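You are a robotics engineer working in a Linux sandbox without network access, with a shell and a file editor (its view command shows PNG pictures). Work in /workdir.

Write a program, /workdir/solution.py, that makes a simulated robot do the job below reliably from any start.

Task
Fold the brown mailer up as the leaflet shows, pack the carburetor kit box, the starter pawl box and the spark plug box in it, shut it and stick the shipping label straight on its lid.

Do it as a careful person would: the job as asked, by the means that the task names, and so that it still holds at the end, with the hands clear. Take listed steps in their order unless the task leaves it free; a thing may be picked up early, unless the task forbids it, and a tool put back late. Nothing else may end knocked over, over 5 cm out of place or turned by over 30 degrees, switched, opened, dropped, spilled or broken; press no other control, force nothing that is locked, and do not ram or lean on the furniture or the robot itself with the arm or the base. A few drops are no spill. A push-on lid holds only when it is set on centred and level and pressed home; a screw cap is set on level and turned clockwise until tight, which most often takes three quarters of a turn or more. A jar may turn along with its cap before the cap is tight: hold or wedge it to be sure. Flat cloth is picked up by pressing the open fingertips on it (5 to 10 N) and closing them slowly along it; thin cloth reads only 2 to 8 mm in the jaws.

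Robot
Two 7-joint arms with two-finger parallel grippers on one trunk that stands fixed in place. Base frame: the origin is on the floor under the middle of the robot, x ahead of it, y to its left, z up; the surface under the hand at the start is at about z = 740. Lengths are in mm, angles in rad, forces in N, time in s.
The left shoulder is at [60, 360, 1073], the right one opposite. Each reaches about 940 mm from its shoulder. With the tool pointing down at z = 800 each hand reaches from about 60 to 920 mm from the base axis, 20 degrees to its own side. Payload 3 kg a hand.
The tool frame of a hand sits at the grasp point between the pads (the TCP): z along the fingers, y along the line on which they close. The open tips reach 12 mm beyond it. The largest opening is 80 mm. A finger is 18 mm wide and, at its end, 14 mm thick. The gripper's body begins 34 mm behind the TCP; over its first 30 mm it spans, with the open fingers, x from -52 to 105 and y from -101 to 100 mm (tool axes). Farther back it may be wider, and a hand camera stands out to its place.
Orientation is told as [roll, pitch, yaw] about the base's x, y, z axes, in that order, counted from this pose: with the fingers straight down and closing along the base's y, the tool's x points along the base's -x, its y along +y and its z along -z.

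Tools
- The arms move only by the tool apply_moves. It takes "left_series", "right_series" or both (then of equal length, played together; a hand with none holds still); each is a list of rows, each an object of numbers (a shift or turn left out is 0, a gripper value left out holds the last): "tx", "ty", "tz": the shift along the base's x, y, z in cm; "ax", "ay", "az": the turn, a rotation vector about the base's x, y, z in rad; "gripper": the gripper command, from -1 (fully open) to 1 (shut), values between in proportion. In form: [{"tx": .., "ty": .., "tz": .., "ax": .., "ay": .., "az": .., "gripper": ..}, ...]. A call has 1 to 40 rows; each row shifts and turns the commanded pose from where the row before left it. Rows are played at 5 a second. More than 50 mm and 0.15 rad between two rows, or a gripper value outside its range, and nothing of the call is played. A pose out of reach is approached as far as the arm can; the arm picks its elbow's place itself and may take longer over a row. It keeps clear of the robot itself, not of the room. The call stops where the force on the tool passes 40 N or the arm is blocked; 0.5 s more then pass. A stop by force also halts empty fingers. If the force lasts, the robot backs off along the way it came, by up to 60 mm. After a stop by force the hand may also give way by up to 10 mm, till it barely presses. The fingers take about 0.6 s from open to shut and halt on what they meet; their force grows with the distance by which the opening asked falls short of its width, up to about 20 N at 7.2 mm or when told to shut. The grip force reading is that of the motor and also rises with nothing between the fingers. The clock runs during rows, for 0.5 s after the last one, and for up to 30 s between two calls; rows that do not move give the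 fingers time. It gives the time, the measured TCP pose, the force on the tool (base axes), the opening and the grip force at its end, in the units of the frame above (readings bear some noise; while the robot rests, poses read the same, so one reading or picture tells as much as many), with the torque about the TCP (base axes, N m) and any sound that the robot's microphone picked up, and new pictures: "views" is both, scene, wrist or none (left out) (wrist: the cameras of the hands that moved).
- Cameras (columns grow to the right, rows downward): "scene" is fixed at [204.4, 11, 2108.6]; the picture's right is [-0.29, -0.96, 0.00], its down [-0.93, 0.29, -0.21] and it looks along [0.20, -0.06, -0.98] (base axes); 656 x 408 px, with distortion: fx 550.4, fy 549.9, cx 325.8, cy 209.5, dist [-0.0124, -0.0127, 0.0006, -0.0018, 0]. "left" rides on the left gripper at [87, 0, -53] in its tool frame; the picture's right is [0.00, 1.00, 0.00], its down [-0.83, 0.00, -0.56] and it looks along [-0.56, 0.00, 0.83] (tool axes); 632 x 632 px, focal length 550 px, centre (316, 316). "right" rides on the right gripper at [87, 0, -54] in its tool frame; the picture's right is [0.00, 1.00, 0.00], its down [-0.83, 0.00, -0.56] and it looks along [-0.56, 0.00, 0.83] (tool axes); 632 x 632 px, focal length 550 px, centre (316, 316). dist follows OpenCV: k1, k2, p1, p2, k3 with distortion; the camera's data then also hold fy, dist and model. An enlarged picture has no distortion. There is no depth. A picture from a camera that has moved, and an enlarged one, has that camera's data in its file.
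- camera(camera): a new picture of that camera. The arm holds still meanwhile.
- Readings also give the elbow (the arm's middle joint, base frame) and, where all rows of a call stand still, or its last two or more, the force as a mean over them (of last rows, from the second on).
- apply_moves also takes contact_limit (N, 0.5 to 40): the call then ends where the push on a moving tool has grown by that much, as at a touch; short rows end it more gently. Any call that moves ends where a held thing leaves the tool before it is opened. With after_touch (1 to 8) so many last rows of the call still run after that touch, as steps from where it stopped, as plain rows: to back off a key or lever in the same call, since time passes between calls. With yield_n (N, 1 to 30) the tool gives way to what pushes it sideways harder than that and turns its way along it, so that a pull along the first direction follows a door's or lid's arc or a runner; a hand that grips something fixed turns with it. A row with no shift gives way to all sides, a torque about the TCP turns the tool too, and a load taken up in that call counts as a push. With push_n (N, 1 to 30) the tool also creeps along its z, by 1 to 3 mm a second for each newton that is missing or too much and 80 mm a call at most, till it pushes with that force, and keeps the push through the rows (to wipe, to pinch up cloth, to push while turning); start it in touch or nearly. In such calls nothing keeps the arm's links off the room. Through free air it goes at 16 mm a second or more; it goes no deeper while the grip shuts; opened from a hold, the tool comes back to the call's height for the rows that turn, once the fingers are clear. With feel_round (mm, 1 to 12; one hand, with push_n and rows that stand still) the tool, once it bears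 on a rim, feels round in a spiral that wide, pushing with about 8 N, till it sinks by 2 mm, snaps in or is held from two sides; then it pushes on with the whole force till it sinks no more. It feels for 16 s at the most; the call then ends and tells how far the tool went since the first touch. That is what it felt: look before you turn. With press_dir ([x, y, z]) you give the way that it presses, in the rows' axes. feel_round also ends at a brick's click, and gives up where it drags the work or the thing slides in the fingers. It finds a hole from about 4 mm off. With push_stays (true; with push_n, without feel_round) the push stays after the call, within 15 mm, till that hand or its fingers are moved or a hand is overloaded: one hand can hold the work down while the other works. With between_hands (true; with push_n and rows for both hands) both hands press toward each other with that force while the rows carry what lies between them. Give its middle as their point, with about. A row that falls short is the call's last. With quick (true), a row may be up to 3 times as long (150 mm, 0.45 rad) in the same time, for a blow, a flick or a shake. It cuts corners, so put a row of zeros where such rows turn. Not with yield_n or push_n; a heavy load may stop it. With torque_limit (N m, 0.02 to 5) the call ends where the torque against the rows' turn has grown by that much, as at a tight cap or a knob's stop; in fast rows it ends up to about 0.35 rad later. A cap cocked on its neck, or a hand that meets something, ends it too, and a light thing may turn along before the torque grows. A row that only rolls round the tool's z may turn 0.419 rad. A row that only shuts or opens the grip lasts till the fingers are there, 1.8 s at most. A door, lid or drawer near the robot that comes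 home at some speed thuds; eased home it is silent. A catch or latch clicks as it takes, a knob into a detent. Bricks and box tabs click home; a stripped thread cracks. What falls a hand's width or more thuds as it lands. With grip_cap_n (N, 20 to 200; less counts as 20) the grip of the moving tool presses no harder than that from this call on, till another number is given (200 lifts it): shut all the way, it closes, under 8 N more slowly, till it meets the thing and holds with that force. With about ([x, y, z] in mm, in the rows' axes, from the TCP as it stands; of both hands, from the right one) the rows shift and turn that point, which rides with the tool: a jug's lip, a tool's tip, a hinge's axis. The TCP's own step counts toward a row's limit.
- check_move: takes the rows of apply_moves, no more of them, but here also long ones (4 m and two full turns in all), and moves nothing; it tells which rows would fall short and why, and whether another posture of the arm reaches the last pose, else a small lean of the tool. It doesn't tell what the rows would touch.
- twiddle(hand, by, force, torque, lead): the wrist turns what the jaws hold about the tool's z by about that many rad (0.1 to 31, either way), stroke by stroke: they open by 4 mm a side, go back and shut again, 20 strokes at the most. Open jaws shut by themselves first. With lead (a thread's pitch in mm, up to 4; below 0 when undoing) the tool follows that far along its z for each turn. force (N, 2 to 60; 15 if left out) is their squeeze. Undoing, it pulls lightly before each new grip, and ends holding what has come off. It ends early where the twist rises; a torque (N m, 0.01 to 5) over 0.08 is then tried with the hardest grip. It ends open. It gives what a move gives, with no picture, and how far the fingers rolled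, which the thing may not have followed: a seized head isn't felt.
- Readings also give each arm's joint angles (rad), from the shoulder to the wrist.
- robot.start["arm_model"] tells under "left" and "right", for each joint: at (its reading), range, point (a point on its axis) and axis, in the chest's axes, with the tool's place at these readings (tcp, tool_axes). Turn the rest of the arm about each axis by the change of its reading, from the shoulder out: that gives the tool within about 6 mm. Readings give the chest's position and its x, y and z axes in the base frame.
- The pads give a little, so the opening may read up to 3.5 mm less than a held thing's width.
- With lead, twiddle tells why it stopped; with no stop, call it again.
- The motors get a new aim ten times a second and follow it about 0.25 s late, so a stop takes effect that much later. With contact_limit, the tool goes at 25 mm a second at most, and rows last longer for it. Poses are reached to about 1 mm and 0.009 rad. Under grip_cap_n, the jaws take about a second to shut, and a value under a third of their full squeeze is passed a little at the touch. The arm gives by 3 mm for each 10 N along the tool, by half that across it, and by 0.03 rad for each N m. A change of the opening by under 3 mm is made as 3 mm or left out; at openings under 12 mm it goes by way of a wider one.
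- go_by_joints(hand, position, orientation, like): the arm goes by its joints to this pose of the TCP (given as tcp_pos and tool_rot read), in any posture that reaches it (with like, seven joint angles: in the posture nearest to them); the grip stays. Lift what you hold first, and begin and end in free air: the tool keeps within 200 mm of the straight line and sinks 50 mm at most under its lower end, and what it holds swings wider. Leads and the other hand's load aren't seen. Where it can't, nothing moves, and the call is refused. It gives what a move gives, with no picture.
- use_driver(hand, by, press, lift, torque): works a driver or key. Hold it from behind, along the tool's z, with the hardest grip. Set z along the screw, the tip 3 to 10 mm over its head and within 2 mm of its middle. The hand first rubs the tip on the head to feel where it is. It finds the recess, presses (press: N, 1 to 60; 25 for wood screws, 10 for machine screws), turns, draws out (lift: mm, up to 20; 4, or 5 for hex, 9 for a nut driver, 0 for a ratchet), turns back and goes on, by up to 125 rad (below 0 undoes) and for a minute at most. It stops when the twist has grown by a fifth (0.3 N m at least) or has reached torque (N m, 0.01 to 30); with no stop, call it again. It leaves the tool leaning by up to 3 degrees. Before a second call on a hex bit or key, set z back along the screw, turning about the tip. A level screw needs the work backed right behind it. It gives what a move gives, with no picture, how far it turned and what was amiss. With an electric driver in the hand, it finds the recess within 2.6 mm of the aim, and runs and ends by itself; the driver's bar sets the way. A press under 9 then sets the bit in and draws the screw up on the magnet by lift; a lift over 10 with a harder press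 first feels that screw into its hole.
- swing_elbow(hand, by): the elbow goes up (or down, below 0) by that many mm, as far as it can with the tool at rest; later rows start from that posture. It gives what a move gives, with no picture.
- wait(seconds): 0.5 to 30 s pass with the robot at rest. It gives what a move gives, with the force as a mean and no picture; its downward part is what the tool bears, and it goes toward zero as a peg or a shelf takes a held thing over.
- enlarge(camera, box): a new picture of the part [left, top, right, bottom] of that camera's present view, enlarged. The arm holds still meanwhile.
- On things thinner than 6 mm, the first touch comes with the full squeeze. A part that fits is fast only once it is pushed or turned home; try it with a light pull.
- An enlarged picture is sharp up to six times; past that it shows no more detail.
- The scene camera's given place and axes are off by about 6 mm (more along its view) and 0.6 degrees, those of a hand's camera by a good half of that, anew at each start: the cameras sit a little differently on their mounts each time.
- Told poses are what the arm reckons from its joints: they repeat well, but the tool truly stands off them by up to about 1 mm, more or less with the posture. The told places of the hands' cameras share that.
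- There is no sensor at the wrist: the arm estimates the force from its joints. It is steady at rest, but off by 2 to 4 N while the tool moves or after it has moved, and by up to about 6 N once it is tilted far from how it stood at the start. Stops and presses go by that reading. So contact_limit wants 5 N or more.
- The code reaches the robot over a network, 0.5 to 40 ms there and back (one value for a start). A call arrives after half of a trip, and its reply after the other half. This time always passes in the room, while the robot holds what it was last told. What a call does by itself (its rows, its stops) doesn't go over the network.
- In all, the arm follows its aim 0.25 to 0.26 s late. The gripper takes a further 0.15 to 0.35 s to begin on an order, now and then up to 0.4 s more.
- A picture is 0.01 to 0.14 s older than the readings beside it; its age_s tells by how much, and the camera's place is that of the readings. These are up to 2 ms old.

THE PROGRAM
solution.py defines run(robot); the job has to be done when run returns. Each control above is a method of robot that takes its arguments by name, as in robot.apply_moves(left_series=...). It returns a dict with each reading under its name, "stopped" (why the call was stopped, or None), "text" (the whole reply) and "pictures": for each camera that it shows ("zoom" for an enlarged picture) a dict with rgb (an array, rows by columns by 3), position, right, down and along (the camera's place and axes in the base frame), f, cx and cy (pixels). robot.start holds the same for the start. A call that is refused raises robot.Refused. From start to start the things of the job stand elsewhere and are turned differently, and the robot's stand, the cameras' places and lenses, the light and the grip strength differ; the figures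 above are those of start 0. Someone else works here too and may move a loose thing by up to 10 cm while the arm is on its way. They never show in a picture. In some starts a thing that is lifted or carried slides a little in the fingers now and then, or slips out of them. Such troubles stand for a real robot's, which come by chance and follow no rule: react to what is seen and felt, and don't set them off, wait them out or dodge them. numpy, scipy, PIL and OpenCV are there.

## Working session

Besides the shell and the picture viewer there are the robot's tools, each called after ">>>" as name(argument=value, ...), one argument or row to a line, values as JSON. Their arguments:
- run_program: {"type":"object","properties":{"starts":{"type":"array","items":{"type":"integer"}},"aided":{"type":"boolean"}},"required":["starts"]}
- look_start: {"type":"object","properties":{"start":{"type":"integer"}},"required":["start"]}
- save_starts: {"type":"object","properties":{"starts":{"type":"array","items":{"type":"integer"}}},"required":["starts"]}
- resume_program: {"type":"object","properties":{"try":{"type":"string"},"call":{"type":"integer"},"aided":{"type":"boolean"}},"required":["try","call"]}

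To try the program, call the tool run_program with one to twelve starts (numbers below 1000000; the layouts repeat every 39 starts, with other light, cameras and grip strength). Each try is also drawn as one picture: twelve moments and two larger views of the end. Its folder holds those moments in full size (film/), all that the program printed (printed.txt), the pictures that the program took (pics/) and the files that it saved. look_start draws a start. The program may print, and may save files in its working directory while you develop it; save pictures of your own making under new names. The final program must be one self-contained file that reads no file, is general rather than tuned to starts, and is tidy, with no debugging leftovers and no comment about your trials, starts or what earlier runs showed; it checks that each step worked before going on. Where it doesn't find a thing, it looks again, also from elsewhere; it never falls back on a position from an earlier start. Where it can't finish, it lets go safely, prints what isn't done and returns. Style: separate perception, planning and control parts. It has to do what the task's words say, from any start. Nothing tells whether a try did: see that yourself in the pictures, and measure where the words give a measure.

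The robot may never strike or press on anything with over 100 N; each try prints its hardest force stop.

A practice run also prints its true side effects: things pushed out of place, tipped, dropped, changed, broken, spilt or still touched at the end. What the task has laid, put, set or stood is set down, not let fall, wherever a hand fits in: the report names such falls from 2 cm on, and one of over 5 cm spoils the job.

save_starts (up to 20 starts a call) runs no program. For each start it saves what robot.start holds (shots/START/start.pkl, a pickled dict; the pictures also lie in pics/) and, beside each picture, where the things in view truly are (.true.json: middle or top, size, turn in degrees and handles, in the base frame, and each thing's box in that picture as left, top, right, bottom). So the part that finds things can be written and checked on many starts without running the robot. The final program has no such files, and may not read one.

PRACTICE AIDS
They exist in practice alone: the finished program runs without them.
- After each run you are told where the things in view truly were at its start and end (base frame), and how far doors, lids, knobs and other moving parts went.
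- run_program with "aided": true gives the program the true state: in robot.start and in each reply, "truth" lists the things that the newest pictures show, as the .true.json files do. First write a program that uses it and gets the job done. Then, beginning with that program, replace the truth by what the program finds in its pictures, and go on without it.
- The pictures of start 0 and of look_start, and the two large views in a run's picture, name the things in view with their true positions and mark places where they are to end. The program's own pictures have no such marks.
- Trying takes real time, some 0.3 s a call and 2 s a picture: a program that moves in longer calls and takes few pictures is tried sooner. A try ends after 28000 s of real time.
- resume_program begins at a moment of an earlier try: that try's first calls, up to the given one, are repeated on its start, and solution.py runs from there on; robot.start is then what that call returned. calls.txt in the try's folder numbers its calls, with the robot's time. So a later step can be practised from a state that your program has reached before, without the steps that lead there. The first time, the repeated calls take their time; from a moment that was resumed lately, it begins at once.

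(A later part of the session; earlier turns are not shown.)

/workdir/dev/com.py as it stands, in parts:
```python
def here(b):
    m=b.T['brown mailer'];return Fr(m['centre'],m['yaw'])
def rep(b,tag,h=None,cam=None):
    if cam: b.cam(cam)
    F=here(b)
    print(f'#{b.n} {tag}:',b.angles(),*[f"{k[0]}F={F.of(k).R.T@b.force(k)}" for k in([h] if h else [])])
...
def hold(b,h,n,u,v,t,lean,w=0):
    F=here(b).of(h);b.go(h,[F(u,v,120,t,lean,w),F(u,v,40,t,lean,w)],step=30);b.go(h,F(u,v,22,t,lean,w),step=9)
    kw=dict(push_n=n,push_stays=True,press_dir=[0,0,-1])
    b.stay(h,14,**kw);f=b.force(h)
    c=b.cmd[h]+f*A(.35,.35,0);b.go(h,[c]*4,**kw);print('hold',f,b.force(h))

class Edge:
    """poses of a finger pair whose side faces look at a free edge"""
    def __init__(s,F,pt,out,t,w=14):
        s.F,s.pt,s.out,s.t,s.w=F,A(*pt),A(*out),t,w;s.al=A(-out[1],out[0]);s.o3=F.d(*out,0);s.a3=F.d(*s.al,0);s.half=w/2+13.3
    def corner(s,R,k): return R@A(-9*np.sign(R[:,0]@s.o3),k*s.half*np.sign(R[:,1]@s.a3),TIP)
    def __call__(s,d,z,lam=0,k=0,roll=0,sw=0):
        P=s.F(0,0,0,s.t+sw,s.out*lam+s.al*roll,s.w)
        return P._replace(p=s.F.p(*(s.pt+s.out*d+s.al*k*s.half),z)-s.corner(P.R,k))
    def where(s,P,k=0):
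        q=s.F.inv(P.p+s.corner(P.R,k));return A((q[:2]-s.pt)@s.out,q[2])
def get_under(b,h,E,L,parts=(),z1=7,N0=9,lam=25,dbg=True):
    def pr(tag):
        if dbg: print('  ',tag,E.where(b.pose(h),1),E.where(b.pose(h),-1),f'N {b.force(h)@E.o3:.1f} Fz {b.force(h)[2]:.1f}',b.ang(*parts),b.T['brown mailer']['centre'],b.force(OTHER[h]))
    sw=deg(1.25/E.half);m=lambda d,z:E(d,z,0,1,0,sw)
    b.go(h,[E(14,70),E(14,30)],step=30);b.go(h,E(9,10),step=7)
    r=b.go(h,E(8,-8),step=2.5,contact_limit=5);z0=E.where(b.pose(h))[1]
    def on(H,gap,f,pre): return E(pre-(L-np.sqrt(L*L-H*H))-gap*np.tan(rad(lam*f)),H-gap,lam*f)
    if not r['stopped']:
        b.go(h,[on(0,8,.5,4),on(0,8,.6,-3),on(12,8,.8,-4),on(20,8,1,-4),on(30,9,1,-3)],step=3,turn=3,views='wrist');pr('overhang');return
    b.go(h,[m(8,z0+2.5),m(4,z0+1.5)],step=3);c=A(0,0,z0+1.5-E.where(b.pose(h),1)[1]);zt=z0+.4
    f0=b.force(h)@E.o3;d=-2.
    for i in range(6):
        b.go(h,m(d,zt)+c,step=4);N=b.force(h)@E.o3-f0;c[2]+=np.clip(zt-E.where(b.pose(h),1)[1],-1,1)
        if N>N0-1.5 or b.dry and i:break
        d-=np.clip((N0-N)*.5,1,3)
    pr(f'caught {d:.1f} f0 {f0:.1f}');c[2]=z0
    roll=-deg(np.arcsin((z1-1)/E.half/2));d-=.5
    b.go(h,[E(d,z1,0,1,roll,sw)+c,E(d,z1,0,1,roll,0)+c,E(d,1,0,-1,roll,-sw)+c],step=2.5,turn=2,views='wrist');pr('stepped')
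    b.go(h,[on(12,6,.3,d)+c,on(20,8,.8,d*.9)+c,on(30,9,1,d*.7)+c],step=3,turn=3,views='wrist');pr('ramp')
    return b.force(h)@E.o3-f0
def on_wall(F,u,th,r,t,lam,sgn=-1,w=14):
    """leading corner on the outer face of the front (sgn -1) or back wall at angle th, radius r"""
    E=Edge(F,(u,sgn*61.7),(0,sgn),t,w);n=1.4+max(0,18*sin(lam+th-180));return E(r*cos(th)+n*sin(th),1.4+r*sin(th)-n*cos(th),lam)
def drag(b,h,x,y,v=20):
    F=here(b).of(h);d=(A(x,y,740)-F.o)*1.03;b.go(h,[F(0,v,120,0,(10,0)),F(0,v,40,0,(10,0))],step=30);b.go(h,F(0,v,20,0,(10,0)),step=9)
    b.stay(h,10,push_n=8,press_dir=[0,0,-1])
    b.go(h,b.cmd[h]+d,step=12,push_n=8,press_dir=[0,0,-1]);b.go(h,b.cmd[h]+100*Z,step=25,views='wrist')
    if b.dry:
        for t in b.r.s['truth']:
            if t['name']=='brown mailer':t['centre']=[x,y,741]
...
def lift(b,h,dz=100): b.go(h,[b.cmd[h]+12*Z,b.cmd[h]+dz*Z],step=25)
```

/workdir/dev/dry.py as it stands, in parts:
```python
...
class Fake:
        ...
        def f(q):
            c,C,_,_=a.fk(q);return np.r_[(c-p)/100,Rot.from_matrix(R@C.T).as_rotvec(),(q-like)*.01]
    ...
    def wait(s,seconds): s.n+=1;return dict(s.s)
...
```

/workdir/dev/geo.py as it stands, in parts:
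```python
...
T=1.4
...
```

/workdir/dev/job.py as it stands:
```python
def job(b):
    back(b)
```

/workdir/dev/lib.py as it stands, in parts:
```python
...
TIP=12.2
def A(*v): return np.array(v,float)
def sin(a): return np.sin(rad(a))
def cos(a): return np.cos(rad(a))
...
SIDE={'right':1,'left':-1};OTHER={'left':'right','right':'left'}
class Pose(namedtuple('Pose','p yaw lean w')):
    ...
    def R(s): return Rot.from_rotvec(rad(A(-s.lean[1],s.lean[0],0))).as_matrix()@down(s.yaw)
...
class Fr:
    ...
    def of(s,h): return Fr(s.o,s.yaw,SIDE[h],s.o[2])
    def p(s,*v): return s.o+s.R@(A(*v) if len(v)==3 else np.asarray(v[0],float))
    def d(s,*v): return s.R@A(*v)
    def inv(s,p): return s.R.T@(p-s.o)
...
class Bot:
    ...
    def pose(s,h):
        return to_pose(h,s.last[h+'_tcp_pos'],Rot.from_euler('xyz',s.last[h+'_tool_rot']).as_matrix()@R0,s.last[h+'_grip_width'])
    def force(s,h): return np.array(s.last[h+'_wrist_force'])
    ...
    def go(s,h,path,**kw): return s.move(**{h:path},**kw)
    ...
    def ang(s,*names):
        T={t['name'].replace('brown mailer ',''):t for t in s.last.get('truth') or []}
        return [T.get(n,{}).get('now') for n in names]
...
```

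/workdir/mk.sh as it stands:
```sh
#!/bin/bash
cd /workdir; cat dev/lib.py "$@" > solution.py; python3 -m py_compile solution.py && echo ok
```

>>> resume_program(
  try="041_start24",
  call=28,
  aided=true,
)

```text
start 24: the program ran to its end; ended at 93 s after 14 calls; force stops 1, the hardest at 40 N; side effects: po box is still touched; picture: runs/043_start24/film.png
truly, at the start (base frame, mm): brown mailer middle [501.0, -9.0, 741.0], turned -89.0 degrees; carburetor kit box middle [618.0, 336.0, 748.0], turned 94.0 degrees; brown mailer inside top [505.0, -9.0, 743.0], turned -89.0 degrees; starter pawl box middle [731.0, 319.0, 748.0], turned 43.0 degrees; spark plug box middle [448.0, 355.0, 751.0], turned -173.0 degrees; shipping label middle [490.0, -388.0, 815.0], turned -67.0 degrees; brown mailer right outer wall middle [504.0, -140.0, 741.0], turned to 0.0 degrees (shut 90.0, open 0.0); brown mailer right back ear middle [596.0, -130.0, 741.0], turned to 0.0 degrees (shut 90.0, open 0.0); brown mailer right wall top middle [505.0, -176.0, 741.0], turned to 0.0 degrees (shut 90.0, open 0.0); brown mailer left inner wall middle [496.0, 193.0, 741.0], turned to 0.0 degrees (shut 90.0, open 0.0); brown mailer right inner wall middle [505.0, -211.0, 741.0], turned to 0.0 degrees (shut 90.0, open 0.0); brown mailer back wall middle [595.0, -7.0, 741.0], turned to -0.0 degrees (shut 90.0, open 0.0); brown mailer left wall top middle [497.0, 158.0, 741.0], turned to 0.0 degrees (shut 90.0, open 0.0); brown mailer right lid wing middle [691.0, -116.0, 741.0], turned to 0.0 degrees (shut 90.0, open 0.0); brown mailer front wall middle [407.0, -11.0, 741.0], turned to 0.0 degrees (shut 90.0, open 0.0); brown mailer left outer wall middle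 [498.0, 122.0, 741.0], turned to 0.0 degrees (shut 90.0, open 0.0)
truly, at the end (base frame, mm): brown mailer middle [439.0, 28.0, 742.0], turned -93.0 degrees; carburetor kit box middle [618.0, 336.0, 748.0], turned 94.0 degrees; brown mailer inside top [443.0, 28.0, 743.0], turned -93.0 degrees; starter pawl box middle [731.0, 319.0, 748.0], turned 43.0 degrees; spark plug box middle [448.0, 355.0, 751.0], turned -173.0 degrees; shipping label middle [490.0, -388.0, 815.0], turned -67.0 degrees; brown mailer front wall middle [374.0, 32.0, 774.0], turned to 84.9 degrees (shut 90.0, open 0.0); brown mailer left lid wing middle [632.0, 129.0, 742.0], turned to 0.0 degrees (shut 90.0, open 0.0); brown mailer back wall middle [533.0, 23.0, 741.0], turned to -0.0 degrees (shut 90.0, open 0.0); brown mailer tuck flap middle [713.0, 13.0, 743.0], turned to 1.1 degrees (shut 90.0, open 0.0); brown mailer lid middle [625.0, 18.0, 742.0], turned to 0.3 degrees (shut 90.0, open 0.0); brown mailer left outer wall middle [446.0, 159.0, 742.0], turned to 0.0 degrees (shut 90.0, open 0.0); brown mailer right outer wall middle [431.0, -102.0, 742.0], turned to 0.0 degrees (shut 90.0, open 0.0); brown mailer left front ear middle [378.0, 154.0, 772.0], turned to -6.6 degrees (shut 90.0, open 0.0); brown mailer left back ear middle [538.0, 145.0, 742.0], turned to 0.0 degrees (shut 90.0, open 0.0); brown mailer right back ear middle [524.0, -99.0, 742.0], turned to 0.0 degrees (shut 90.0, open 0.0)
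truly, parts that move: brown mailer right outer wall turns from 90 (shut) to 0 (open) degrees: 0 at the start, 0 to 0 on the way, 0 at the end; brown mailer right back ear turns from 90 (shut) to 0 (open) degrees: 0 at the start, 0 to 0 on the way, 0 at the end; brown mailer right wall top turns from 90 (shut) to 0 (open) degrees: 0 at the start, 0 to 0 on the way, 0 at the end; brown mailer left inner wall turns from 90 (shut) to 0 (open) degrees: 0 at the start, 0 to 0 on the way, -0 at the end; brown mailer right inner wall turns from 90 (shut) to 0 (open) degrees: 0 at the start, 0 to 0 on the way, -0 at the end; brown mailer back wall turns from 90 (shut) to 0 (open) degrees: -0 at the start, -0 to -0 on the way, -0 at the end; brown mailer left wall top turns from 90 (shut) to 0 (open) degrees: 0 at the start, 0 to 0 on the way, -0 at the end; brown mailer right lid wing turns from 90 (shut) to 0 (open) degrees: 0 at the start, 0 to 0 on the way, 0 at the end
hold [-1.8 -4.4 16.7] [-1.3  0.2 17.6]
   before [4.4 1.2] [6.7 1.3] N -2.0 Fz -1.2 [None, -0.0, 0.0] [715.0, 20.0, 741.0] [-1.   0.4 17.5] [0.05, 0.09, 0.08]
   d0 [0.8 0.2] [3.1 0.2] N 1.1 Fz -0.3 [None, -0.0, -0.0] [715.0, 20.0, 741.0] [-1.4  0.  17.9] [0.06, 0.07, 0.11]
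   d-3 [-1.5 -0.2] [ 0.8 -0.2] N 2.0 Fz -1.1 [None, -0.0, 0.0] [715.0, 18.0, 742.0] [-1.8 -1.1 18.6] [0.08, 0.09, -0.05]
   d-6 [-4.4  0.3] [-2.1  0.3] N 1.9 Fz -1.2 [None, 0.0, 0.0] [714.0, 15.0, 742.0] [-2.1 -0.9 17.5] [0.06, 0.15, -0.07]
#14 t=93.3 L p=[707.9 106.5 752.6] e=[ 2.2  1.2 -3.2] F=[ 1.  -1.1 -1.7] w=7.9 q=[-0.2  1.1  0.8  1.5 -1.   0.9 -0.8] STOP stopped in row 2 (right hand): the force on the tool passed its limit at 40 N (the readings are from after the stop); the commanded pose is 
ENDED stopped in row 2 (right hand): the force on the tool passed its limit at 40 N (the readings are from after the stop); the commanded pose is now the measured one
```

```bash
cd /workdir && cat > dev/back.py <<'E'
def back(b):
    F=here(b);L=F.of('left');P=['back wall','lid','tuck flap']
    b.go('left',[L(230,-80,170,180),L(260,100,170,180),L(130,290,120,180)]);b.go('right',[F(60,20,170,120,(5,10)),F(30,10,170,0,(10,0))])
    hold(b,'right',18,-35,10,0,(10,0));h='left';F=here(b).of(h)
    E=Edge(F,(40,304),(0,1),180);R=242.3;get_under(b,h,E,R,P,lam=0)
    def chain(th,l,lam,pre=0):
        r=R-pre
        if th>=90-lam: return E((r-l)*cos(th)-R,(r-l)*sin(th),lam)
        return E(r*cos(th)-R-l*sin(lam),r*sin(th)-l*cos(lam),lam)
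    lam=lambda th:np.interp(th,(7,30,80),(0,20,35))
    q=E.where(b.cmd[h]);pre=-q[0]-(R-np.sqrt(R*R-900))-1.5;print('pre',pre,q)
    for ths in((10,15),(20,25),(30,35),(40,50),(60,70,75)):
        b.go(h,[chain(th,np.interp(th,(7,30,50),(9,10,25)),lam(th),pre) for th in ths],step=8,views='wrist');rep(b,f'{ths}',h)
    b.wait(4)
    b.go(h,[chain(th,25,lam(th)) for th in(65,55,45,35,26)],step=15,views='scene');rep(b,'free')
    lift(b,'right',130);b.go('right',F.of('right')(185,0,130,90,(18,0),80));hold(b,'right',15,185,0,90,(18,0),80);rep(b,'held',None,'scene')
    F=here(b).of(h);E=Edge(F,(-20,304),(0,1),180)
    b.go(h,[chain(th,25,lam(th)) for th in(26,35,45,55,65,75,85,95)],step=15,views='wrist');rep(b,'95',h,'scene')
    W=lambda th,r=55:on_wall(F,-20,th,r,180,np.interp(th,(110,140),(35,30)),1)
    b.go(h,[W(97,170),W(100,120),W(104,80),W(110)],step=12,views='wrist');rep(b,'110',h,'scene')
    b.go(h,[W(th) for th in(120,130)],step=6,views='wrist');rep(b,'130',h)
    for th in(140,145,150):
        b.go(h,W(th),step=3,views='wrist');rep(b,f'{th}',h)
    b.wait(12);rep(b,'held',h,'scene')
    b.go(h,[W(th) for th in(130,110,90,70)]+[W(70)+F.d(0,30,0),F(60,160,110,180,(10,15))],step=10);rep(b,'free',h,'scene')
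E
./mk.sh dev/com.py dev/back.py dev/job.py && python3 dev/dry.py 24 runs/042_start24/first.pkl -q
```

```text
ok
   DRY call 1: {'hands body/body': (25.8, 4)} [-0.5  1.3  1.4  1.9 -0.8  1.2 -1.9] [-0.5  1.1  1.1  1.5 -1.   1.2 -2.4]
   DRY call 25: {'left reach': (-1.18, 24), 'left j4': (0.0, 10), 'left j2': (0.0, 14)} [-0.8  0.7  0.9  2.5 -1.3  0.2 -0.3] [ 0.7  1.7  0.2  0.1  0.3  2.9 -2.3]
   DRY call 27: {'left reach': (-1.15, 0), 'left j2': (0.0, 0)} [-0.8  0.7  0.9  2.5 -1.3  0.2 -0.3] [ 0.5  1.7 -0.1  0.1  0.6  2.6 -2.2]
   DRY call 29: {'left reach': (-0.89, 3), 'left j2': (0.0, 0)} [-0.8  0.7  0.9  2.5 -1.3  0.2 -0.3] [ 0.5  1.7 -0.1  0.1  0.7  2.6 -2.2]
   DRY call 30: {'left reach': (-0.94, 3), 'left j2': (0.0, 0)} [-0.8  0.7  0.9  2.5 -1.3  0.2 -0.3] [ 0.4  1.7 -0.1  0.1  0.7  2.6 -2.1]
   DRY call 31: {'left reach': (-0.95, 1), 'left j2': (0.0, 0)} [-0.8  0.7  0.9  2.5 -1.3  0.2 -0.3] [ 0.4  1.7 -0.1  0.1  0.7  2.6 -2.1]
   DRY call 32: {'left reach': (-0.95, 1), 'left j2': (0.0, 0)} [-0.8  0.7  0.9  2.5 -1.3  0.2 -0.3] [ 0.4  1.7 -0.1  0.1  0.7  2.6 -2.1]
   DRY call 35: {'left reach': (-1.17, 22), 'left j2': (0.0, 0)} [-0.8  0.7  0.9  2.5 -1.3  0.2 -0.3] [ 0.2  1.7 -0.1  0.1  0.7  2.5 -2.3]
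dry done 36 calls {'right': [-0.76, 0.74, 0.86, 2.54, -1.29, 0.23, -0.31], 'left': [0.19, 1.73, -0.14, 0.1, 0.71, 2.51, -2.34]}
```

```bash
cd /workdir && cat >> dev/com.py <<'E'
def slack(h,P):
    z=P.R[:,2];d=P.p-207*z-A(60,-360*SIDE[h],1073);a=d@z
    return 719-np.hypot(a,np.linalg.norm(d-a*z)-88)
def leanest(h,f,lam,need=14):
    while lam>0 and slack(h,f(lam))<need: lam=max(0,lam-1)
    return f(lam)
E
python3 - <<'E'
s=open('/workdir/dev/back.py').read()
s=s.replace("""    def chain(th,l,lam,pre=0):
""","""    chain=lambda th,l,lam,pre=0:leanest(h,lambda a:chain0(th,l,a,pre),lam)
    def chain0(th,l,lam,pre):
""").replace("(-20,304)","(15,304)").replace("on_wall(F,-20","on_wall(F,15").replace("rep(b,f'{ths}',h)","rep(b,f'{ths} {b.cmd[h].lean}',h)")
open('/workdir/dev/back.py','w').write(s)
E
./mk.sh dev/com.py dev/back.py dev/job.py && python3 dev/dry.py 24 runs/042_start24/first.pkl -q -v | grep -E "DRY|\[.*\]:|dry" | cut -c1-200
```

```text
ok
   DRY call 1: {'hands body/body': (25.8, 4)} [-0.5  1.3  1.4  1.9 -0.8  1.2 -1.9] [-0.5  1.1  1.1  1.5 -1.   1.2 -2.4]
#11 (10, 15) [ 7.  -0.2]: Lfe=-7 Rfe=-7 front=85 | [440.0, 29.0, 741.0] -92.0 t0 lF=[-1.5  0.4 -0.3]
#12 (20, 25) [15.6 -0.5]: Lfe=-7 Rfe=-7 front=85 | [440.0, 29.0, 741.0] -92.0 t0 lF=[-1.5  0.4 -0.3]
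#13 (30, 35) [21.5 -0.8]: Lfe=-7 Rfe=-7 front=85 | [440.0, 29.0, 741.0] -92.0 t0 lF=[-1.5  0.4 -0.3]
#14 (40, 50) [26.  -0.9]: Lfe=-7 Rfe=-7 front=85 | [440.0, 29.0, 741.0] -92.0 t0 lF=[-1.5  0.4 -0.3]
#15 (60, 70, 75) [33.5 -1.2]: Lfe=-7 Rfe=-7 front=85 | [440.0, 29.0, 741.0] -92.0 t0 lF=[-1.5  0.4 -0.3]
dry done 36 calls {'right': [-0.76, 0.74, 0.86, 2.54, -1.29, 0.23, -0.31], 'left': [-0.6, 1.17, 1.25, 1.77, -0.87, 1.21, -2.26]}
```

>>> resume_program(
  try="041_start24",
  call=28,
  aided=true,
)

```text
start 24: the program ran to its end; ended at 159 s after 40 calls; force stops 0; side effects: po box right inner is still touched; picture: runs/044_start24/film.png
truly, at the start (base frame, mm): brown mailer middle [501.0, -9.0, 741.0], turned -89.0 degrees; carburetor kit box middle [618.0, 336.0, 748.0], turned 94.0 degrees; brown mailer inside top [505.0, -9.0, 743.0], turned -89.0 degrees; starter pawl box middle [731.0, 319.0, 748.0], turned 43.0 degrees; spark plug box middle [448.0, 355.0, 751.0], turned -173.0 degrees; shipping label middle [490.0, -388.0, 815.0], turned -67.0 degrees; brown mailer right outer wall middle [504.0, -140.0, 741.0], turned to 0.0 degrees (shut 90.0, open 0.0); brown mailer right back ear middle [596.0, -130.0, 741.0], turned to 0.0 degrees (shut 90.0, open 0.0); brown mailer right wall top middle [505.0, -176.0, 741.0], turned to 0.0 degrees (shut 90.0, open 0.0); brown mailer left inner wall middle [496.0, 193.0, 741.0], turned to 0.0 degrees (shut 90.0, open 0.0); brown mailer right inner wall middle [505.0, -211.0, 741.0], turned to 0.0 degrees (shut 90.0, open 0.0); brown mailer back wall middle [595.0, -7.0, 741.0], turned to -0.0 degrees (shut 90.0, open 0.0); brown mailer left wall top middle [497.0, 158.0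, 741.0], turned to 0.0 degrees (shut 90.0, open 0.0); brown mailer right lid wing middle [691.0, -116.0, 741.0], turned to 0.0 degrees (shut 90.0, open 0.0); brown mailer front wall middle [407.0, -11.0, 741.0], turned to 0.0 degrees (shut 90.0, open 0.0); brown mailer left outer wall middle [498.0, 122.0, 741.0], turned to 0.0 degrees (shut 90.0, open 0.0)
truly, at the end (base frame, mm): brown mailer middle [439.0, 29.0, 742.0], turned -92.0 degrees; carburetor kit box middle [618.0, 336.0, 748.0], turned 94.0 degrees; brown mailer inside top [443.0, 29.0, 743.0], turned -92.0 degrees; spark plug box middle [448.0, 355.0, 751.0], turned -173.0 degrees; shipping label middle [490.0, -388.0, 815.0], turned -67.0 degrees; brown mailer right inner wall middle [434.0, -173.0, 741.0], turned to 0.2 degrees (shut 90.0, open 0.0); brown mailer right wall top middle [434.0, -138.0, 741.0], turned to -0.1 degrees (shut 90.0, open 0.0); brown mailer right outer wall middle [435.0, -102.0, 742.0], turned to -0.0 degrees (shut 90.0, open 0.0); brown mailer right front ear middle [368.0, -91.0, 772.0], turned to -6.5 degrees (shut 90.0, open 0.0); brown mailer left lid wing middle [626.0, 135.0, 762.0], turned to 0.0 degrees (shut 90.0, open 0.0); brown mailer right back ear middle [528.0, -96.0, 742.0], turned to 0.0 degrees (shut 90.0, open 0.0); brown mailer lid middle [622.0, 24.0, 762.0], turned to 20.0 degrees (shut 90.0, open 0.0); brown mailer tuck flap middle [705.0, 22.0, 793.0], turned to 0.9 degrees (shut 90.0, open 0.0); brown mailer back wall middle [533.0, 27.0, 742.0], turned to -0.0 degrees (shut 90.0, open 0.0); brown mailer left back ear middle [535.0, 149.0, 742.0], turned to 0.0 degrees (shut 90.0, open 0.0); brown mailer front wall middle [375.0, 31.0, 774.0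], turned to 84.9 degrees (shut 90.0, open 0.0)
truly, parts that move: brown mailer right outer wall turns from 90 (shut) to 0 (open) degrees: 0 at the start, 0 to 0 on the way, -0 at the end; brown mailer right back ear turns from 90 (shut) to 0 (open) degrees: 0 at the start, 0 to 0 on the way, 0 at the end; brown mailer right wall top turns from 90 (shut) to 0 (open) degrees: 0 at the start, -0.1 to 0 on the way, -0.1 at the end; brown mailer left inner wall turns from 90 (shut) to 0 (open) degrees: 0 at the start, 0 to 0 on the way, -0 at the end; brown mailer right inner wall turns from 90 (shut) to 0 (open) degrees: 0 at the start, 0 to 0.2 on the way, 0.2 at the end; brown mailer back wall turns from 90 (shut) to 0 (open) degrees: -0 at the start, -0 to 14.6 on the way, -0 at the end; brown mailer left wall top turns from 90 (shut) to 0 (open) degrees: 0 at the start, 0 to 0 on the way, -0 at the end; brown mailer right lid wing turns from 90 (shut) to 0 (open) degrees: 0 at the start, 0 to 0 on the way, 0 at the end
hold [-2.9 -2.6 17.2] [-1.4 -2.4 18.6]
   caught -3.2 f0 0.2 [-0.6  0.4] [1.7 0.4] N 8.0 Fz -1.3 [None, 0.2, -0.0] [440.0, 29.0, 741.0] [-1.9 -2.3 18.9]
   stepped [0.8 7.9] [-1.6  1.7] N 6.9 Fz 0.0 [None, 1.4, -0.0] [439.0, 29.0, 741.0] [-2.2  0.3 15.5]
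   ramp [-2.3 20.8] [-2.2 20.7] N 6.3 Fz 0.3 [None, 3.8, 0.2] [439.0, 29.0, 741.0] [-3.3 -0.8 18.4]
pre 1.0852997776630389 [-4.4 20.4]
#15 (10, 15) [ 7.  -0.2]: Lfe=-7 back=6 front=85 lid=9 tuck=3 | [439.0, 29.0, 741.0] -92.0 t0 lF=[-0.5  7.7  2.1]
#16 (20, 25) [15.6 -0.5]: Lfe=-7 front=85 lid=16 tuck=7 | [439.0, 29.0, 741.0] -92.0 t0 lF=[0.7 6.9 1.5]
#17 (30, 35) [21.5 -0.8]: Lfe=-7 back=11 front=85 lid=29 tuck=7 | [439.0, 29.0, 741.0] -92.0 t0 lF=[1.5 5.1 0.9]
#18 (40, 50) [26.  -0.9]: Lfe=-7 back=15 front=85 lid=45 tuck=6 | [439.0, 29.0, 741.0] -92.0 t0 lF=[-2.4  2.   0.4]
#19 (60, 70, 75) [33.5 -1.2]: Lfe=-7 Rfe=-7 front=85 lid=20 | [439.0, 29.0, 741.0] -92.0 t0 lF=[-0.8  2.1 -0.1]
#21 free: Lfe=-7 front=85 lid=20 tuck=1 | [439.0, 29.0, 741.0] -92.0 t0
hold [-0.9 -1.2 16.7] [ 1.8 -0.5 13.5]
#28 held: Rfe=-7 front=85 lid=20 tuck=1 | [439.0, 29.0, 742.0] -92.0 t0
#30 95: Rfe=-7 front=85 lid=20 | [439.0, 29.0, 742.0] -92.0 t0 lF=[-0.9  1.7  1.4]
#32 110: Rfe=-7 front=85 lid=20 | [439.0, 29.0, 742.0] -92.0 t0 lF=[0.1 0.9 0.5]
#33 130: Rfe=-6 front=85 lid=20 | [439.0, 29.0, 742.0] -92.0 t0 lF=[-1.1  1.2  0.6]
#34 140: Lfe=-6 Rfe=-6 front=85 | [439.0, 29.0, 742.0] -92.0 t0 lF=[-1.   0.7 -1.4]
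#35 145: Lfe=-6 Rfe=-6 front=85 | [439.0, 29.0, 742.0] -92.0 t0 lF=[-0.1  0.5 -0.2]
#36 150: Lfe=-6 Rfe=-6 front=85 | [439.0, 29.0, 742.0] -92.0 t0 lF=[-1.4  1.4  0.5]
#38 held: Lfe=-6 Rfe=-6 front=85 lid=20 | [439.0, 29.0, 742.0] -92.0 t0 lF=[-1.3  1.6  0.5]
#40 free: Rfe=-6 front=85 lid=20 tuck=1 | [439.0, 29.0, 742.0] -92.0 t0 lF=[-0.9  0.  -0.3]
```

```bash
cd /workdir && python3 - <<'E'
s=open('dev/com.py').read()
a=s.index('class Edge:');z=s.index('def on_wall')
new='''class Edge:
    """poses of a finger pair whose side faces look at a free edge"""
    def __init__(s,F,pt,out,t,w=14):
        s.F,s.pt,s.out,s.t,s.w=F,A(*pt),A(*out),t,w;s.al=A(-out[1],out[0]);s.o3=F.d(*out,0);s.a3=F.d(*s.al,0);s.half=w/2+13.3;s.c=A(0,0,0)
    def corner(s,R,k,l=0): return R@A(-9*np.sign(R[:,0]@s.o3),k*s.half*np.sign(R[:,1]@s.a3),TIP-l)
    def __call__(s,d,z,lam=0,k=0,roll=0,sw=0,l=0):
        P=s.F(0,0,0,s.t+sw,s.out*lam+s.al*roll,s.w)
        return P._replace(p=s.F.p(*(s.pt+s.out*d+s.al*k*s.half),z)-s.corner(P.R,k,l)+s.c)
    def where(s,P,k=0,l=0):
        q=s.F.inv(P.p+s.corner(P.R,k,l)-s.c);return A((q[:2]-s.pt)@s.out,q[2])
def get_under(b,h,E,L,parts=(),N0=8,dbg=True):
    """ends with the edge 20 mm up, 15 mm above the fingertips; E.c is set so that E(0,0) is the resting edge"""
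    def pr(tag):
        if dbg: print('  ',tag,E.where(b.pose(h),1),E.where(b.pose(h),-1),f'N {b.force(h)@E.o3:.1f} Fz {b.force(h)[2]:.1f}',b.ang(*parts),b.T['brown mailer']['centre'],b.force(OTHER[h]))
    sw=deg(1.25/E.half);m=lambda d,z:E(d,z,0,1,0,sw);ret=lambda H:L-np.sqrt(L*L-H*H)
    b.go(h,[E(14,70),E(14,30)],step=30);b.go(h,E(9,10),step=7)
    r=b.go(h,E(8,-8),step=2.5,contact_limit=5);z0=E.where(b.pose(h))[1]
    if not r['stopped'] and not b.dry:
        b.go(h,[E(3,0,12,l=9),E(0,0,20,l=14),E(-ret(10),10,22,l=15),E(-ret(20),20,24,l=15)],step=3,turn=3,views='wrist');pr('overhang');return
    if not b.dry:E.c=z0*Z
    b.go(h,[m(8,2.5),m(4,1.5)],step=3);dz=1.5-E.where(b.pose(h),1)[1]
    f0=b.force(h)@E.o3;d=-2.
    for i in range(6):
        b.go(h,m(d,.4+dz),step=4);N=b.force(h)@E.o3-f0;dz+=np.clip(.4-E.where(b.pose(h),1)[1],-1,1)
        if N>N0-1.5 or b.dry and i:break
        d-=np.clip((N0-N)*.5,1,3)
    pr(f'caught {d:.1f} f0 {f0:.1f}');d0=E.where(b.pose(h),1)[0]+.7;d-=.3
    b.go(h,[E(d-ret(8.5),8.5,0,1,-8.5,sw,1.5),E(d-ret(8.5),8.5,0,1,-8.5,0,1.5),E(d-ret(8.5),8.5,0,-1,-8.5,-sw,7.5)],step=2.5,turn=2,views='wrist');pr('stepped')
    e=(d+d0)/2-ret(20)-.5
    b.go(h,[E(e,20,0,-1,11,-sw,7.5),E(e,20,0,-1,11,0,7.5),E(e,20,0,1,11,sw,15.5),E(e,20,0,1,0,sw,15.5),E(e,20,0,0,0,0,15.5)],step=2.5,turn=2.5,views='wrist');pr('stepped 2')
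    E.c=E.c+d0*E.o3
def swing(h,E,R,th,l,lam,pre=0):
    """the edge of a flap of length R at angle th lies l above the fingertips, or they bear on its face l from the edge"""
    def f(a):
        r=R-pre
        if th>=90-a: return E((r-l)*cos(th)-R,(r-l)*sin(th),a)
        return E(r*cos(th)-R,r*sin(th),a,l=l)
    return leanest(h,f,lam)
'''
open('dev/com.py','w').write(s[:a]+new+s[z:])
E
cat > dev/back.py <<'E'
def back(b):
    F=here(b);L=F.of('left');P=['back wall','lid','tuck flap']
    b.go('left',[L(230,-80,170,180),L(260,100,170,180),L(130,290,120,180)]);b.go('right',[F(60,20,170,120,(5,10)),F(30,10,170,0,(10,0))])
    hold(b,'right',18,-35,10,0,(10,0));h='left';F=here(b).of(h)
    E=Edge(F,(35,304),(0,1),180);R=242.3;get_under(b,h,E,R,P)
    lam=lambda th:np.interp(th,(5,20,55),(0,22,35))
    for ths in((7,10,15),(20,25),(30,35),(40,50),(55,60,65,75)):
        b.go(h,[swing(h,E,R,th,np.interp(th,(10,55,60,70),(15.5,9,9,30)),lam(th),np.interp(th,(7,20),(.5,-.5))) for th in ths],step=8,views='wrist');rep(b,f'{ths} {b.cmd[h].lean}',h,'scene')
    b.wait(4)
    b.go(h,[swing(h,E,R,th,28,lam(th),-3) for th in(65,55,45,35,26)],step=15,views='scene');rep(b,'free')
    lift(b,'right',130);b.go('right',F.of('right')(185,0,130,90,(18,0),80));hold(b,'right',15,185,0,90,(18,0),80);rep(b,'held',None,'scene')
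    F=here(b).of(h);E=Edge(F,(15,304),(0,1),180)
    b.go(h,[swing(h,E,R,th,np.interp(th,(35,55,60,70),(28,20,20,30)),lam(th),-2) for th in(26,35,45,55,60,65,75,85,95)],step=15,views='wrist');rep(b,'95',h,'scene')
    W=lambda th,r=55:on_wall(F,15,th,r,180,np.interp(th,(110,140),(35,30)),1)
    b.go(h,[W(97,170),W(100,120),W(104,80),W(110)],step=12,views='wrist');rep(b,'110',h,'scene')
    b.go(h,[W(th) for th in(120,130)],step=6,views='wrist');rep(b,'130',h)
    for th in(140,145,150):
        b.go(h,W(th),step=3,views='wrist');rep(b,f'{th}',h)
    b.wait(12);rep(b,'held',h,'scene')
    b.go(h,[W(th) for th in(130,110,90,70)]+[W(70)+F.d(0,30,0),F(60,160,110,180,(10,15))],step=10);rep(b,'free',h,'scene')
E
./mk.sh dev/com.py dev/back.py dev/job.py && python3 dev/dry.py 24 runs/042_start24/first.pkl -q -v | grep -E "DRY|\[.*\]:|dry" | cut -c1-200
```

```text
ok
   DRY call 1: {'hands body/body': (25.8, 4)} [-0.5  1.3  1.4  1.9 -0.8  1.2 -1.9] [-0.5  1.1  1.1  1.5 -1.   1.2 -2.4]
#16 (7, 10, 15) [12.7 -0.4]: Lfe=-7 Rfe=-7 front=85 | [440.0, 29.0, 741.0] -92.0 t0 lF=[-1.5  0.4 -0.3]
#18 (20, 25) [16.8 -0.6]: Lfe=-7 Rfe=-7 front=85 | [440.0, 29.0, 741.0] -92.0 t0 lF=[-1.5  0.4 -0.3]
#20 (30, 35) [21.6 -0.8]: Lfe=-7 Rfe=-7 front=85 | [440.0, 29.0, 741.0] -92.0 t0 lF=[-1.5  0.4 -0.3]
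#22 (40, 50) [32.1 -1.1]: Lfe=-7 Rfe=-7 front=85 | [440.0, 29.0, 741.0] -92.0 t0 lF=[-1.5  0.4 -0.3]
#24 (55, 60, 65, 75) [35.  -1.2]: Lfe=-7 Rfe=-7 front=85 | [440.0, 29.0, 741.0] -92.0 t0 lF=[-1.5  0.4 -0.3]
dry done 45 calls {'right': [-0.76, 0.74, 0.86, 2.54, -1.29, 0.23, -0.31], 'left': [-0.6, 1.17, 1.25, 1.77, -0.88, 1.22, -2.26]}
```

>>> resume_program(
  try="041_start24",
  call=28,
  aided=true,
)

```text
start 24: the program ran to its end; ended at 163 s after 45 calls; force stops 0; side effects: po box right inner is still touched; picture: runs/045_start24/film.png
truly, at the start (base frame, mm): brown mailer middle [501.0, -9.0, 741.0], turned -89.0 degrees; carburetor kit box middle [618.0, 336.0, 748.0], turned 94.0 degrees; brown mailer inside top [505.0, -9.0, 743.0], turned -89.0 degrees; starter pawl box middle [731.0, 319.0, 748.0], turned 43.0 degrees; spark plug box middle [448.0, 355.0, 751.0], turned -173.0 degrees; shipping label middle [490.0, -388.0, 815.0], turned -67.0 degrees; brown mailer right outer wall middle [504.0, -140.0, 741.0], turned to 0.0 degrees (shut 90.0, open 0.0); brown mailer right back ear middle [596.0, -130.0, 741.0], turned to 0.0 degrees (shut 90.0, open 0.0); brown mailer right wall top middle [505.0, -176.0, 741.0], turned to 0.0 degrees (shut 90.0, open 0.0); brown mailer left inner wall middle [496.0, 193.0, 741.0], turned to 0.0 degrees (shut 90.0, open 0.0); brown mailer right inner wall middle [505.0, -211.0, 741.0], turned to 0.0 degrees (shut 90.0, open 0.0); brown mailer back wall middle [595.0, -7.0, 741.0], turned to -0.0 degrees (shut 90.0, open 0.0); brown mailer left wall top middle [497.0, 158.0, 741.0], turned to 0.0 degrees (shut 90.0, open 0.0); brown mailer right lid wing middle [691.0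, -116.0, 741.0], turned to 0.0 degrees (shut 90.0, open 0.0); brown mailer front wall middle [407.0, -11.0, 741.0], turned to 0.0 degrees (shut 90.0, open 0.0); brown mailer left outer wall middle [498.0, 122.0, 741.0], turned to 0.0 degrees (shut 90.0, open 0.0)
truly, at the end (base frame, mm): brown mailer middle [439.0, 29.0, 742.0], turned -92.0 degrees; carburetor kit box middle [618.0, 336.0, 748.0], turned 94.0 degrees; brown mailer inside top [443.0, 29.0, 743.0], turned -92.0 degrees; spark plug box middle [448.0, 355.0, 751.0], turned -173.0 degrees; shipping label middle [490.0, -388.0, 815.0], turned -67.0 degrees; brown mailer right inner wall middle [432.0, -173.0, 741.0], turned to 0.2 degrees (shut 90.0, open 0.0); brown mailer right wall top middle [433.0, -138.0, 741.0], turned to -0.2 degrees (shut 90.0, open 0.0); brown mailer right outer wall middle [435.0, -102.0, 742.0], turned to -0.0 degrees (shut 90.0, open 0.0); brown mailer left lid wing middle [539.0, 135.0, 828.0], turned to -24.1 degrees (shut 90.0, open 0.0); brown mailer right front ear middle [359.0, -91.0, 769.0], turned to -4.3 degrees (shut 90.0, open 0.0); brown mailer lid middle [527.0, 26.0, 822.0], turned to 94.8 degrees (shut 90.0, open 0.0); brown mailer right back ear middle [524.0, -97.0, 756.0], turned to 0.0 degrees (shut 90.0, open 0.0); brown mailer tuck flap middle [484.0, 27.0, 899.0], turned to -7.9 degrees (shut 90.0, open 0.0); brown mailer back wall middle [530.0, 26.0, 756.0], turned to 26.7 degrees (shut 90.0, open 0.0); brown mailer left back ear middle [532.0, 148.0, 756.0], turned to 0.0 degrees (shut 90.0, open 0.0); brown mailer right lid wing middle [532.0, -83.0, 828.0], turned to -24.1 degrees (shut 90.0, open 0.0)
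truly, parts that move: brown mailer right outer wall turns from 90 (shut) to 0 (open) degrees: 0 at the start, 0 to 0 on the way, -0 at the end; brown mailer right back ear turns from 90 (shut) to 0 (open) degrees: 0 at the start, 0 to 0 on the way, 0 at the end; brown mailer right wall top turns from 90 (shut) to 0 (open) degrees: 0 at the start, -0.2 to 0 on the way, -0.2 at the end; brown mailer left inner wall turns from 90 (shut) to 0 (open) degrees: 0 at the start, 0 to 0 on the way, -0 at the end; brown mailer right inner wall turns from 90 (shut) to 0 (open) degrees: 0 at the start, 0 to 0.2 on the way, 0.2 at the end; brown mailer back wall turns from 90 (shut) to 0 (open) degrees: -0 at the start, -0 to 74.4 on the way, 26.7 at the end; brown mailer left wall top turns from 90 (shut) to 0 (open) degrees: 0 at the start, 0 to 0 on the way, -0 at the end; brown mailer right lid wing turns from 90 (shut) to 0 (open) degrees: 0 at the start, -49.2 to 0 on the way, -24.1 at the end
hold [-4.6 -5.4 19.2] [-1.6 -0.2 17.2]
   caught -3.0 f0 1.3 [-0.7  0.9] [1.5 0.9] N 9.3 Fz -1.1 [None, 0.1, 0.0] [440.0, 29.0, 741.0] [-2.5 -0.6 18. ]
   stepped [0.9 7.7] [-1.4  1.7] N 7.2 Fz 0.8 [None, 1.4, 0.0] [439.0, 29.0, 741.0] [-2.7 -0.5 17.8]
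   stepped 2 [-1.1  5.7] [-1.1  5.8] N 7.9 Fz 0.3 [None, 1.6, 0.0] [439.0, 29.0, 741.0] [-3.4 -0.8 17.5]
#16 (7, 10, 15) [10.7 -0.4]: Lfe=-7 back=5 front=85 lid=9 tuck=3 | [438.0, 29.0, 741.0] -92.0 t0 lF=[1.7 8.4 0.5]
#18 (20, 25) [14.8 -0.5]: Lfe=-7 back=9 front=85 lid=16 tuck=8 | [438.0, 29.0, 741.0] -92.0 t0 lF=[0.7 5.4 1.7]
#20 (30, 35) [20.6 -0.7]: Lfe=-7 back=12 front=85 lid=26 tuck=8 | [438.0, 29.0, 741.0] -92.0 t0 lF=[ 1.4  4.1 -0.9]
#22 (40, 50) [31.1 -1.1]: Lfe=-7 back=24 front=85 lid=32 tuck=6 | [438.0, 29.0, 741.0] -92.0 t0 lF=[-1.3  2.7 -1.9]
#24 (55, 60, 65, 75) [35.  -1.2]: Lfe=-7 back=51 front=85 lid=33 tuck=4 | [438.0, 29.0, 741.0] -92.0 t0 lF=[0.6 2.4 0.3]
#26 free: Lfe=-7 back=23 front=85 lid=15 tuck=1 | [438.0, 29.0, 741.0] -92.0 t0
hold [-0.4 -3.  12.7] [-0.1 -0.6 15.1]
#33 held: Rfe=-7 back=22 front=85 lid=15 tuck=1 | [438.0, 29.0, 742.0] -92.0 t0
#35 95: Rfe=-7 back=74 lid=30 tuck=1 | [438.0, 29.0, 742.0] -92.0 t0 lF=[ 1.6  3.3 -0.2]
#37 110: Lwg=-3 Rfe=-6 Rwg=-2 back=27 lid=138 tuck=1 | [438.0, 29.0, 741.0] -92.0 t0 lF=[ 2.6 -1.1 14.8]
#38 130: Lwg=-10 Rfe=-6 Rwg=-10 back=48 lid=140 tuck=-4 | [438.0, 29.0, 741.0] -92.0 t0 lF=[ 3.5 -1.8 20.9]
#39 140: Lwg=-14 Rfe=-5 Rwg=-13 back=54 lid=141 tuck=-13 | [438.0, 29.0, 741.0] -92.0 t0 lF=[ 4.6  2.  25.7]
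#40 145: Lwg=-16 Rfe=-4 Rwg=-16 back=53 lid=143 tuck=-12 | [438.0, 29.0, 741.0] -92.0 t0 lF=[ 0.6 -7.5 26.9]
#41 150: Lwg=-20 Rfe=-4 Rwg=-20 back=54 lid=144 tuck=-18 | [438.0, 29.0, 741.0] -92.0 t0 lF=[-1.  -9.5 29.9]
#43 held: Rfe=-4 Rwg=-49 back=46 front=55 lid=152 tuck=-17 | [438.0, 29.0, 741.0] -92.0 t0 lF=[-1.5 -3.6 12.9]
#45 free: Lwg=-24 Rfe=-4 Rwg=-24 back=27 lid=95 tuck=-8 | [439.0, 29.0, 742.0] -92.0 t0 lF=[-0.3  0.7  1.9]
```

```bash
cd /workdir && python3 - <<'E'
s=open('dev/com.py').read()
old=s[s.index("    b.go(h,[E(d-ret(8.5),8.5,0,1,-8.5,sw,1.5)"):s.index("    E.c=E.c+d0*E.o3")]
new='''    e=(d+d0)/2-ret(20)-.5
    for i,P in enumerate([E(d-ret(8.5),8.5,0,1,-8.5,sw,1.5),E(d-ret(8.5),8.5,0,-1,-8.5,-sw,7.5),E(e,20,0,-1,-8.5,-sw,7.5),E(e,20,0,-1,11,-sw,7.5),E(e,20,0,-1,11,0,7.5),E(e,20,0,1,11,sw,15.5),E(e,20,0,1,0,sw,15.5),E(e,20,0,0,0,0,15.5)]):
        b.go(h,P,step=2.5,turn=2,views='both');pr(f'{i} {tip(b)}')
'''
s=s.replace(old,new)
s+='''def tip(b):
    a=np.cumsum([b.T.get(n,{}).get('now',0) for n in('back wall','lid','tuck flap')]);L=A(64.8,119,58.5)
    return A(L@cos(a)-242.3,L@sin(a)+1.4,np.hypot(L@cos(a),L@sin(a)))
'''
open('dev/com.py','w').write(s)
E
cat > dev/back.py <<'E'
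def back(b):
    F=here(b);L=F.of('left');P=['back wall','lid','tuck flap']
    b.go('left',[L(230,-80,170,180),L(260,100,170,180),L(130,290,120,180)]);b.go('right',[F(60,20,170,120,(5,10)),F(30,-10,170,0,(0,-5))])
    hold(b,'right',18,-20,-28,0,(0,-10));h='left';F=here(b).of(h)
    E=Edge(F,(30,304),(0,1),180);R=242.3;get_under(b,h,E,R,P)
    lam=lambda th:np.interp(th,(5,20,55),(0,22,35))
    for ths in((7,10),(15,),(20,25),(30,35),(40,50),(55,60,65,75),(85,92)):
        b.go(h,[swing(h,E,R,th,np.interp(th,(10,55,60,70),(15.5,9,9,30)),lam(th),np.interp(th,(7,20),(.5,-.5))) for th in ths],step=8,views='both');rep(b,f'{ths} {E.where(b.pose(h))} {tip(b)}',h)
    G=Edge(F,(30,61.7),(0,1),180)
    for q in((8,160),(22,110),(30,70)):
        b.go(h,G(*q,40),step=12,views='both');rep(b,f'{q}',h)
    W=lambda th,r=55:on_wall(F,30,th,r,180,40,1)
    for ths in((70,80,90),(100,110),(120,130),(140,),(145,),(150,)):
        b.go(h,[W(th) for th in ths],step=5,views='both');rep(b,f'{ths} {b.force("right")}',h)
    b.wait(12);rep(b,'held',h,'scene')
    b.go(h,[W(th) for th in(130,110,90,70)]+[W(70)+F.d(0,40,0),F(100,190,110,180,(20,15))],step=10);rep(b,'free',h,'scene')
    b.go('right',b.cmd['right']+F.d(0,0,100),step=20);rep(b,'free',h,'scene')
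E
./mk.sh dev/com.py dev/back.py dev/job.py && python3 dev/dry.py 24 runs/042_start24/first.pkl -q | cut -c1-200
```

```text
ok
   DRY call 1: {'hands body/body': (25.8, 4)} [-0.5  1.3  1.4  1.9 -0.8  1.2 -1.9] [-0.5  1.1  1.1  1.5 -1.   1.2 -2.4]
   DRY call 33: {'hands blk/blk': (23.7, 3)} [ 0.2  0.7  0.6  2.2 -1.1  0.5  1.8] [-0.4  1.3  1.2  1.7 -0.7  1.5 -2.2]
   DRY call 34: {'hands blk/blk': (15.7, 1)} [ 0.2  0.7  0.6  2.2 -1.1  0.5  1.8] [-0.5  1.3  1.1  1.8 -0.7  1.5 -2.2]
   DRY call 35: {'hands blk/blk': (13.2, 0), 'left cam table': (7.8, 0)} [ 0.2  0.7  0.6  2.2 -1.1  0.5  1.8] [-0.5  1.3  1.1  1.8 -0.7  1.4 -2.2]
   DRY call 36: {'hands blk/blk': (10.8, 0), 'left cam table': (5.3, 0)} [ 0.2  0.7  0.6  2.2 -1.1  0.5  1.8] [-0.5  1.3  1.1  1.8 -0.7  1.4 -2.2]
   DRY call 39: {'hands blk/blk': (17.2, 0)} [ 0.2  0.7  0.6  2.2 -1.1  0.5  1.8] [-0.7  1.3  1.3  1.7 -0.8  1.2 -2.4]
dry done 42 calls {'right': [-0.01, 0.42, 0.87, 2.28, -0.83, 0.62, 1.53], 'left': [-0.73, 1.26, 1.28, 1.75, -0.84, 1.17, -2.41]}
```

```bash
cd /workdir && sed -i 's/W=lambda th,r=55:on_wall(F,30,th,r,180,40,1)/W=lambda th,r=56:on_wall(F,30,th,r,180,np.interp(th,(125,145),(40,36)),1)/' dev/back.py && ./mk.sh dev/com.py dev/back.py dev/job.py && python3 dev/dry.py 24 runs/042_start24/first.pkl | cut -c1-200
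```

```text
ok
   DRY call 1: {'hands body/body': (25.8, 4)}
   DRY call 33: {'hands blk/blk': (22.0, 3)}
   DRY call 34: {'hands blk/blk': (11.3, 1)}
   DRY call 35: {'hands blk/blk': (6.6, 0)}
   DRY call 36: {'hands blk/blk': (4.2, 0)}
   DRY call 39: {'hands blk/blk': (13.1, 0)}
dry done 42 calls {'right': [-0.01, 0.42, 0.87, 2.28, -0.83, 0.62, 1.53], 'left': [-0.73, 1.26, 1.28, 1.75, -0.84, 1.17, -2.41]}
```

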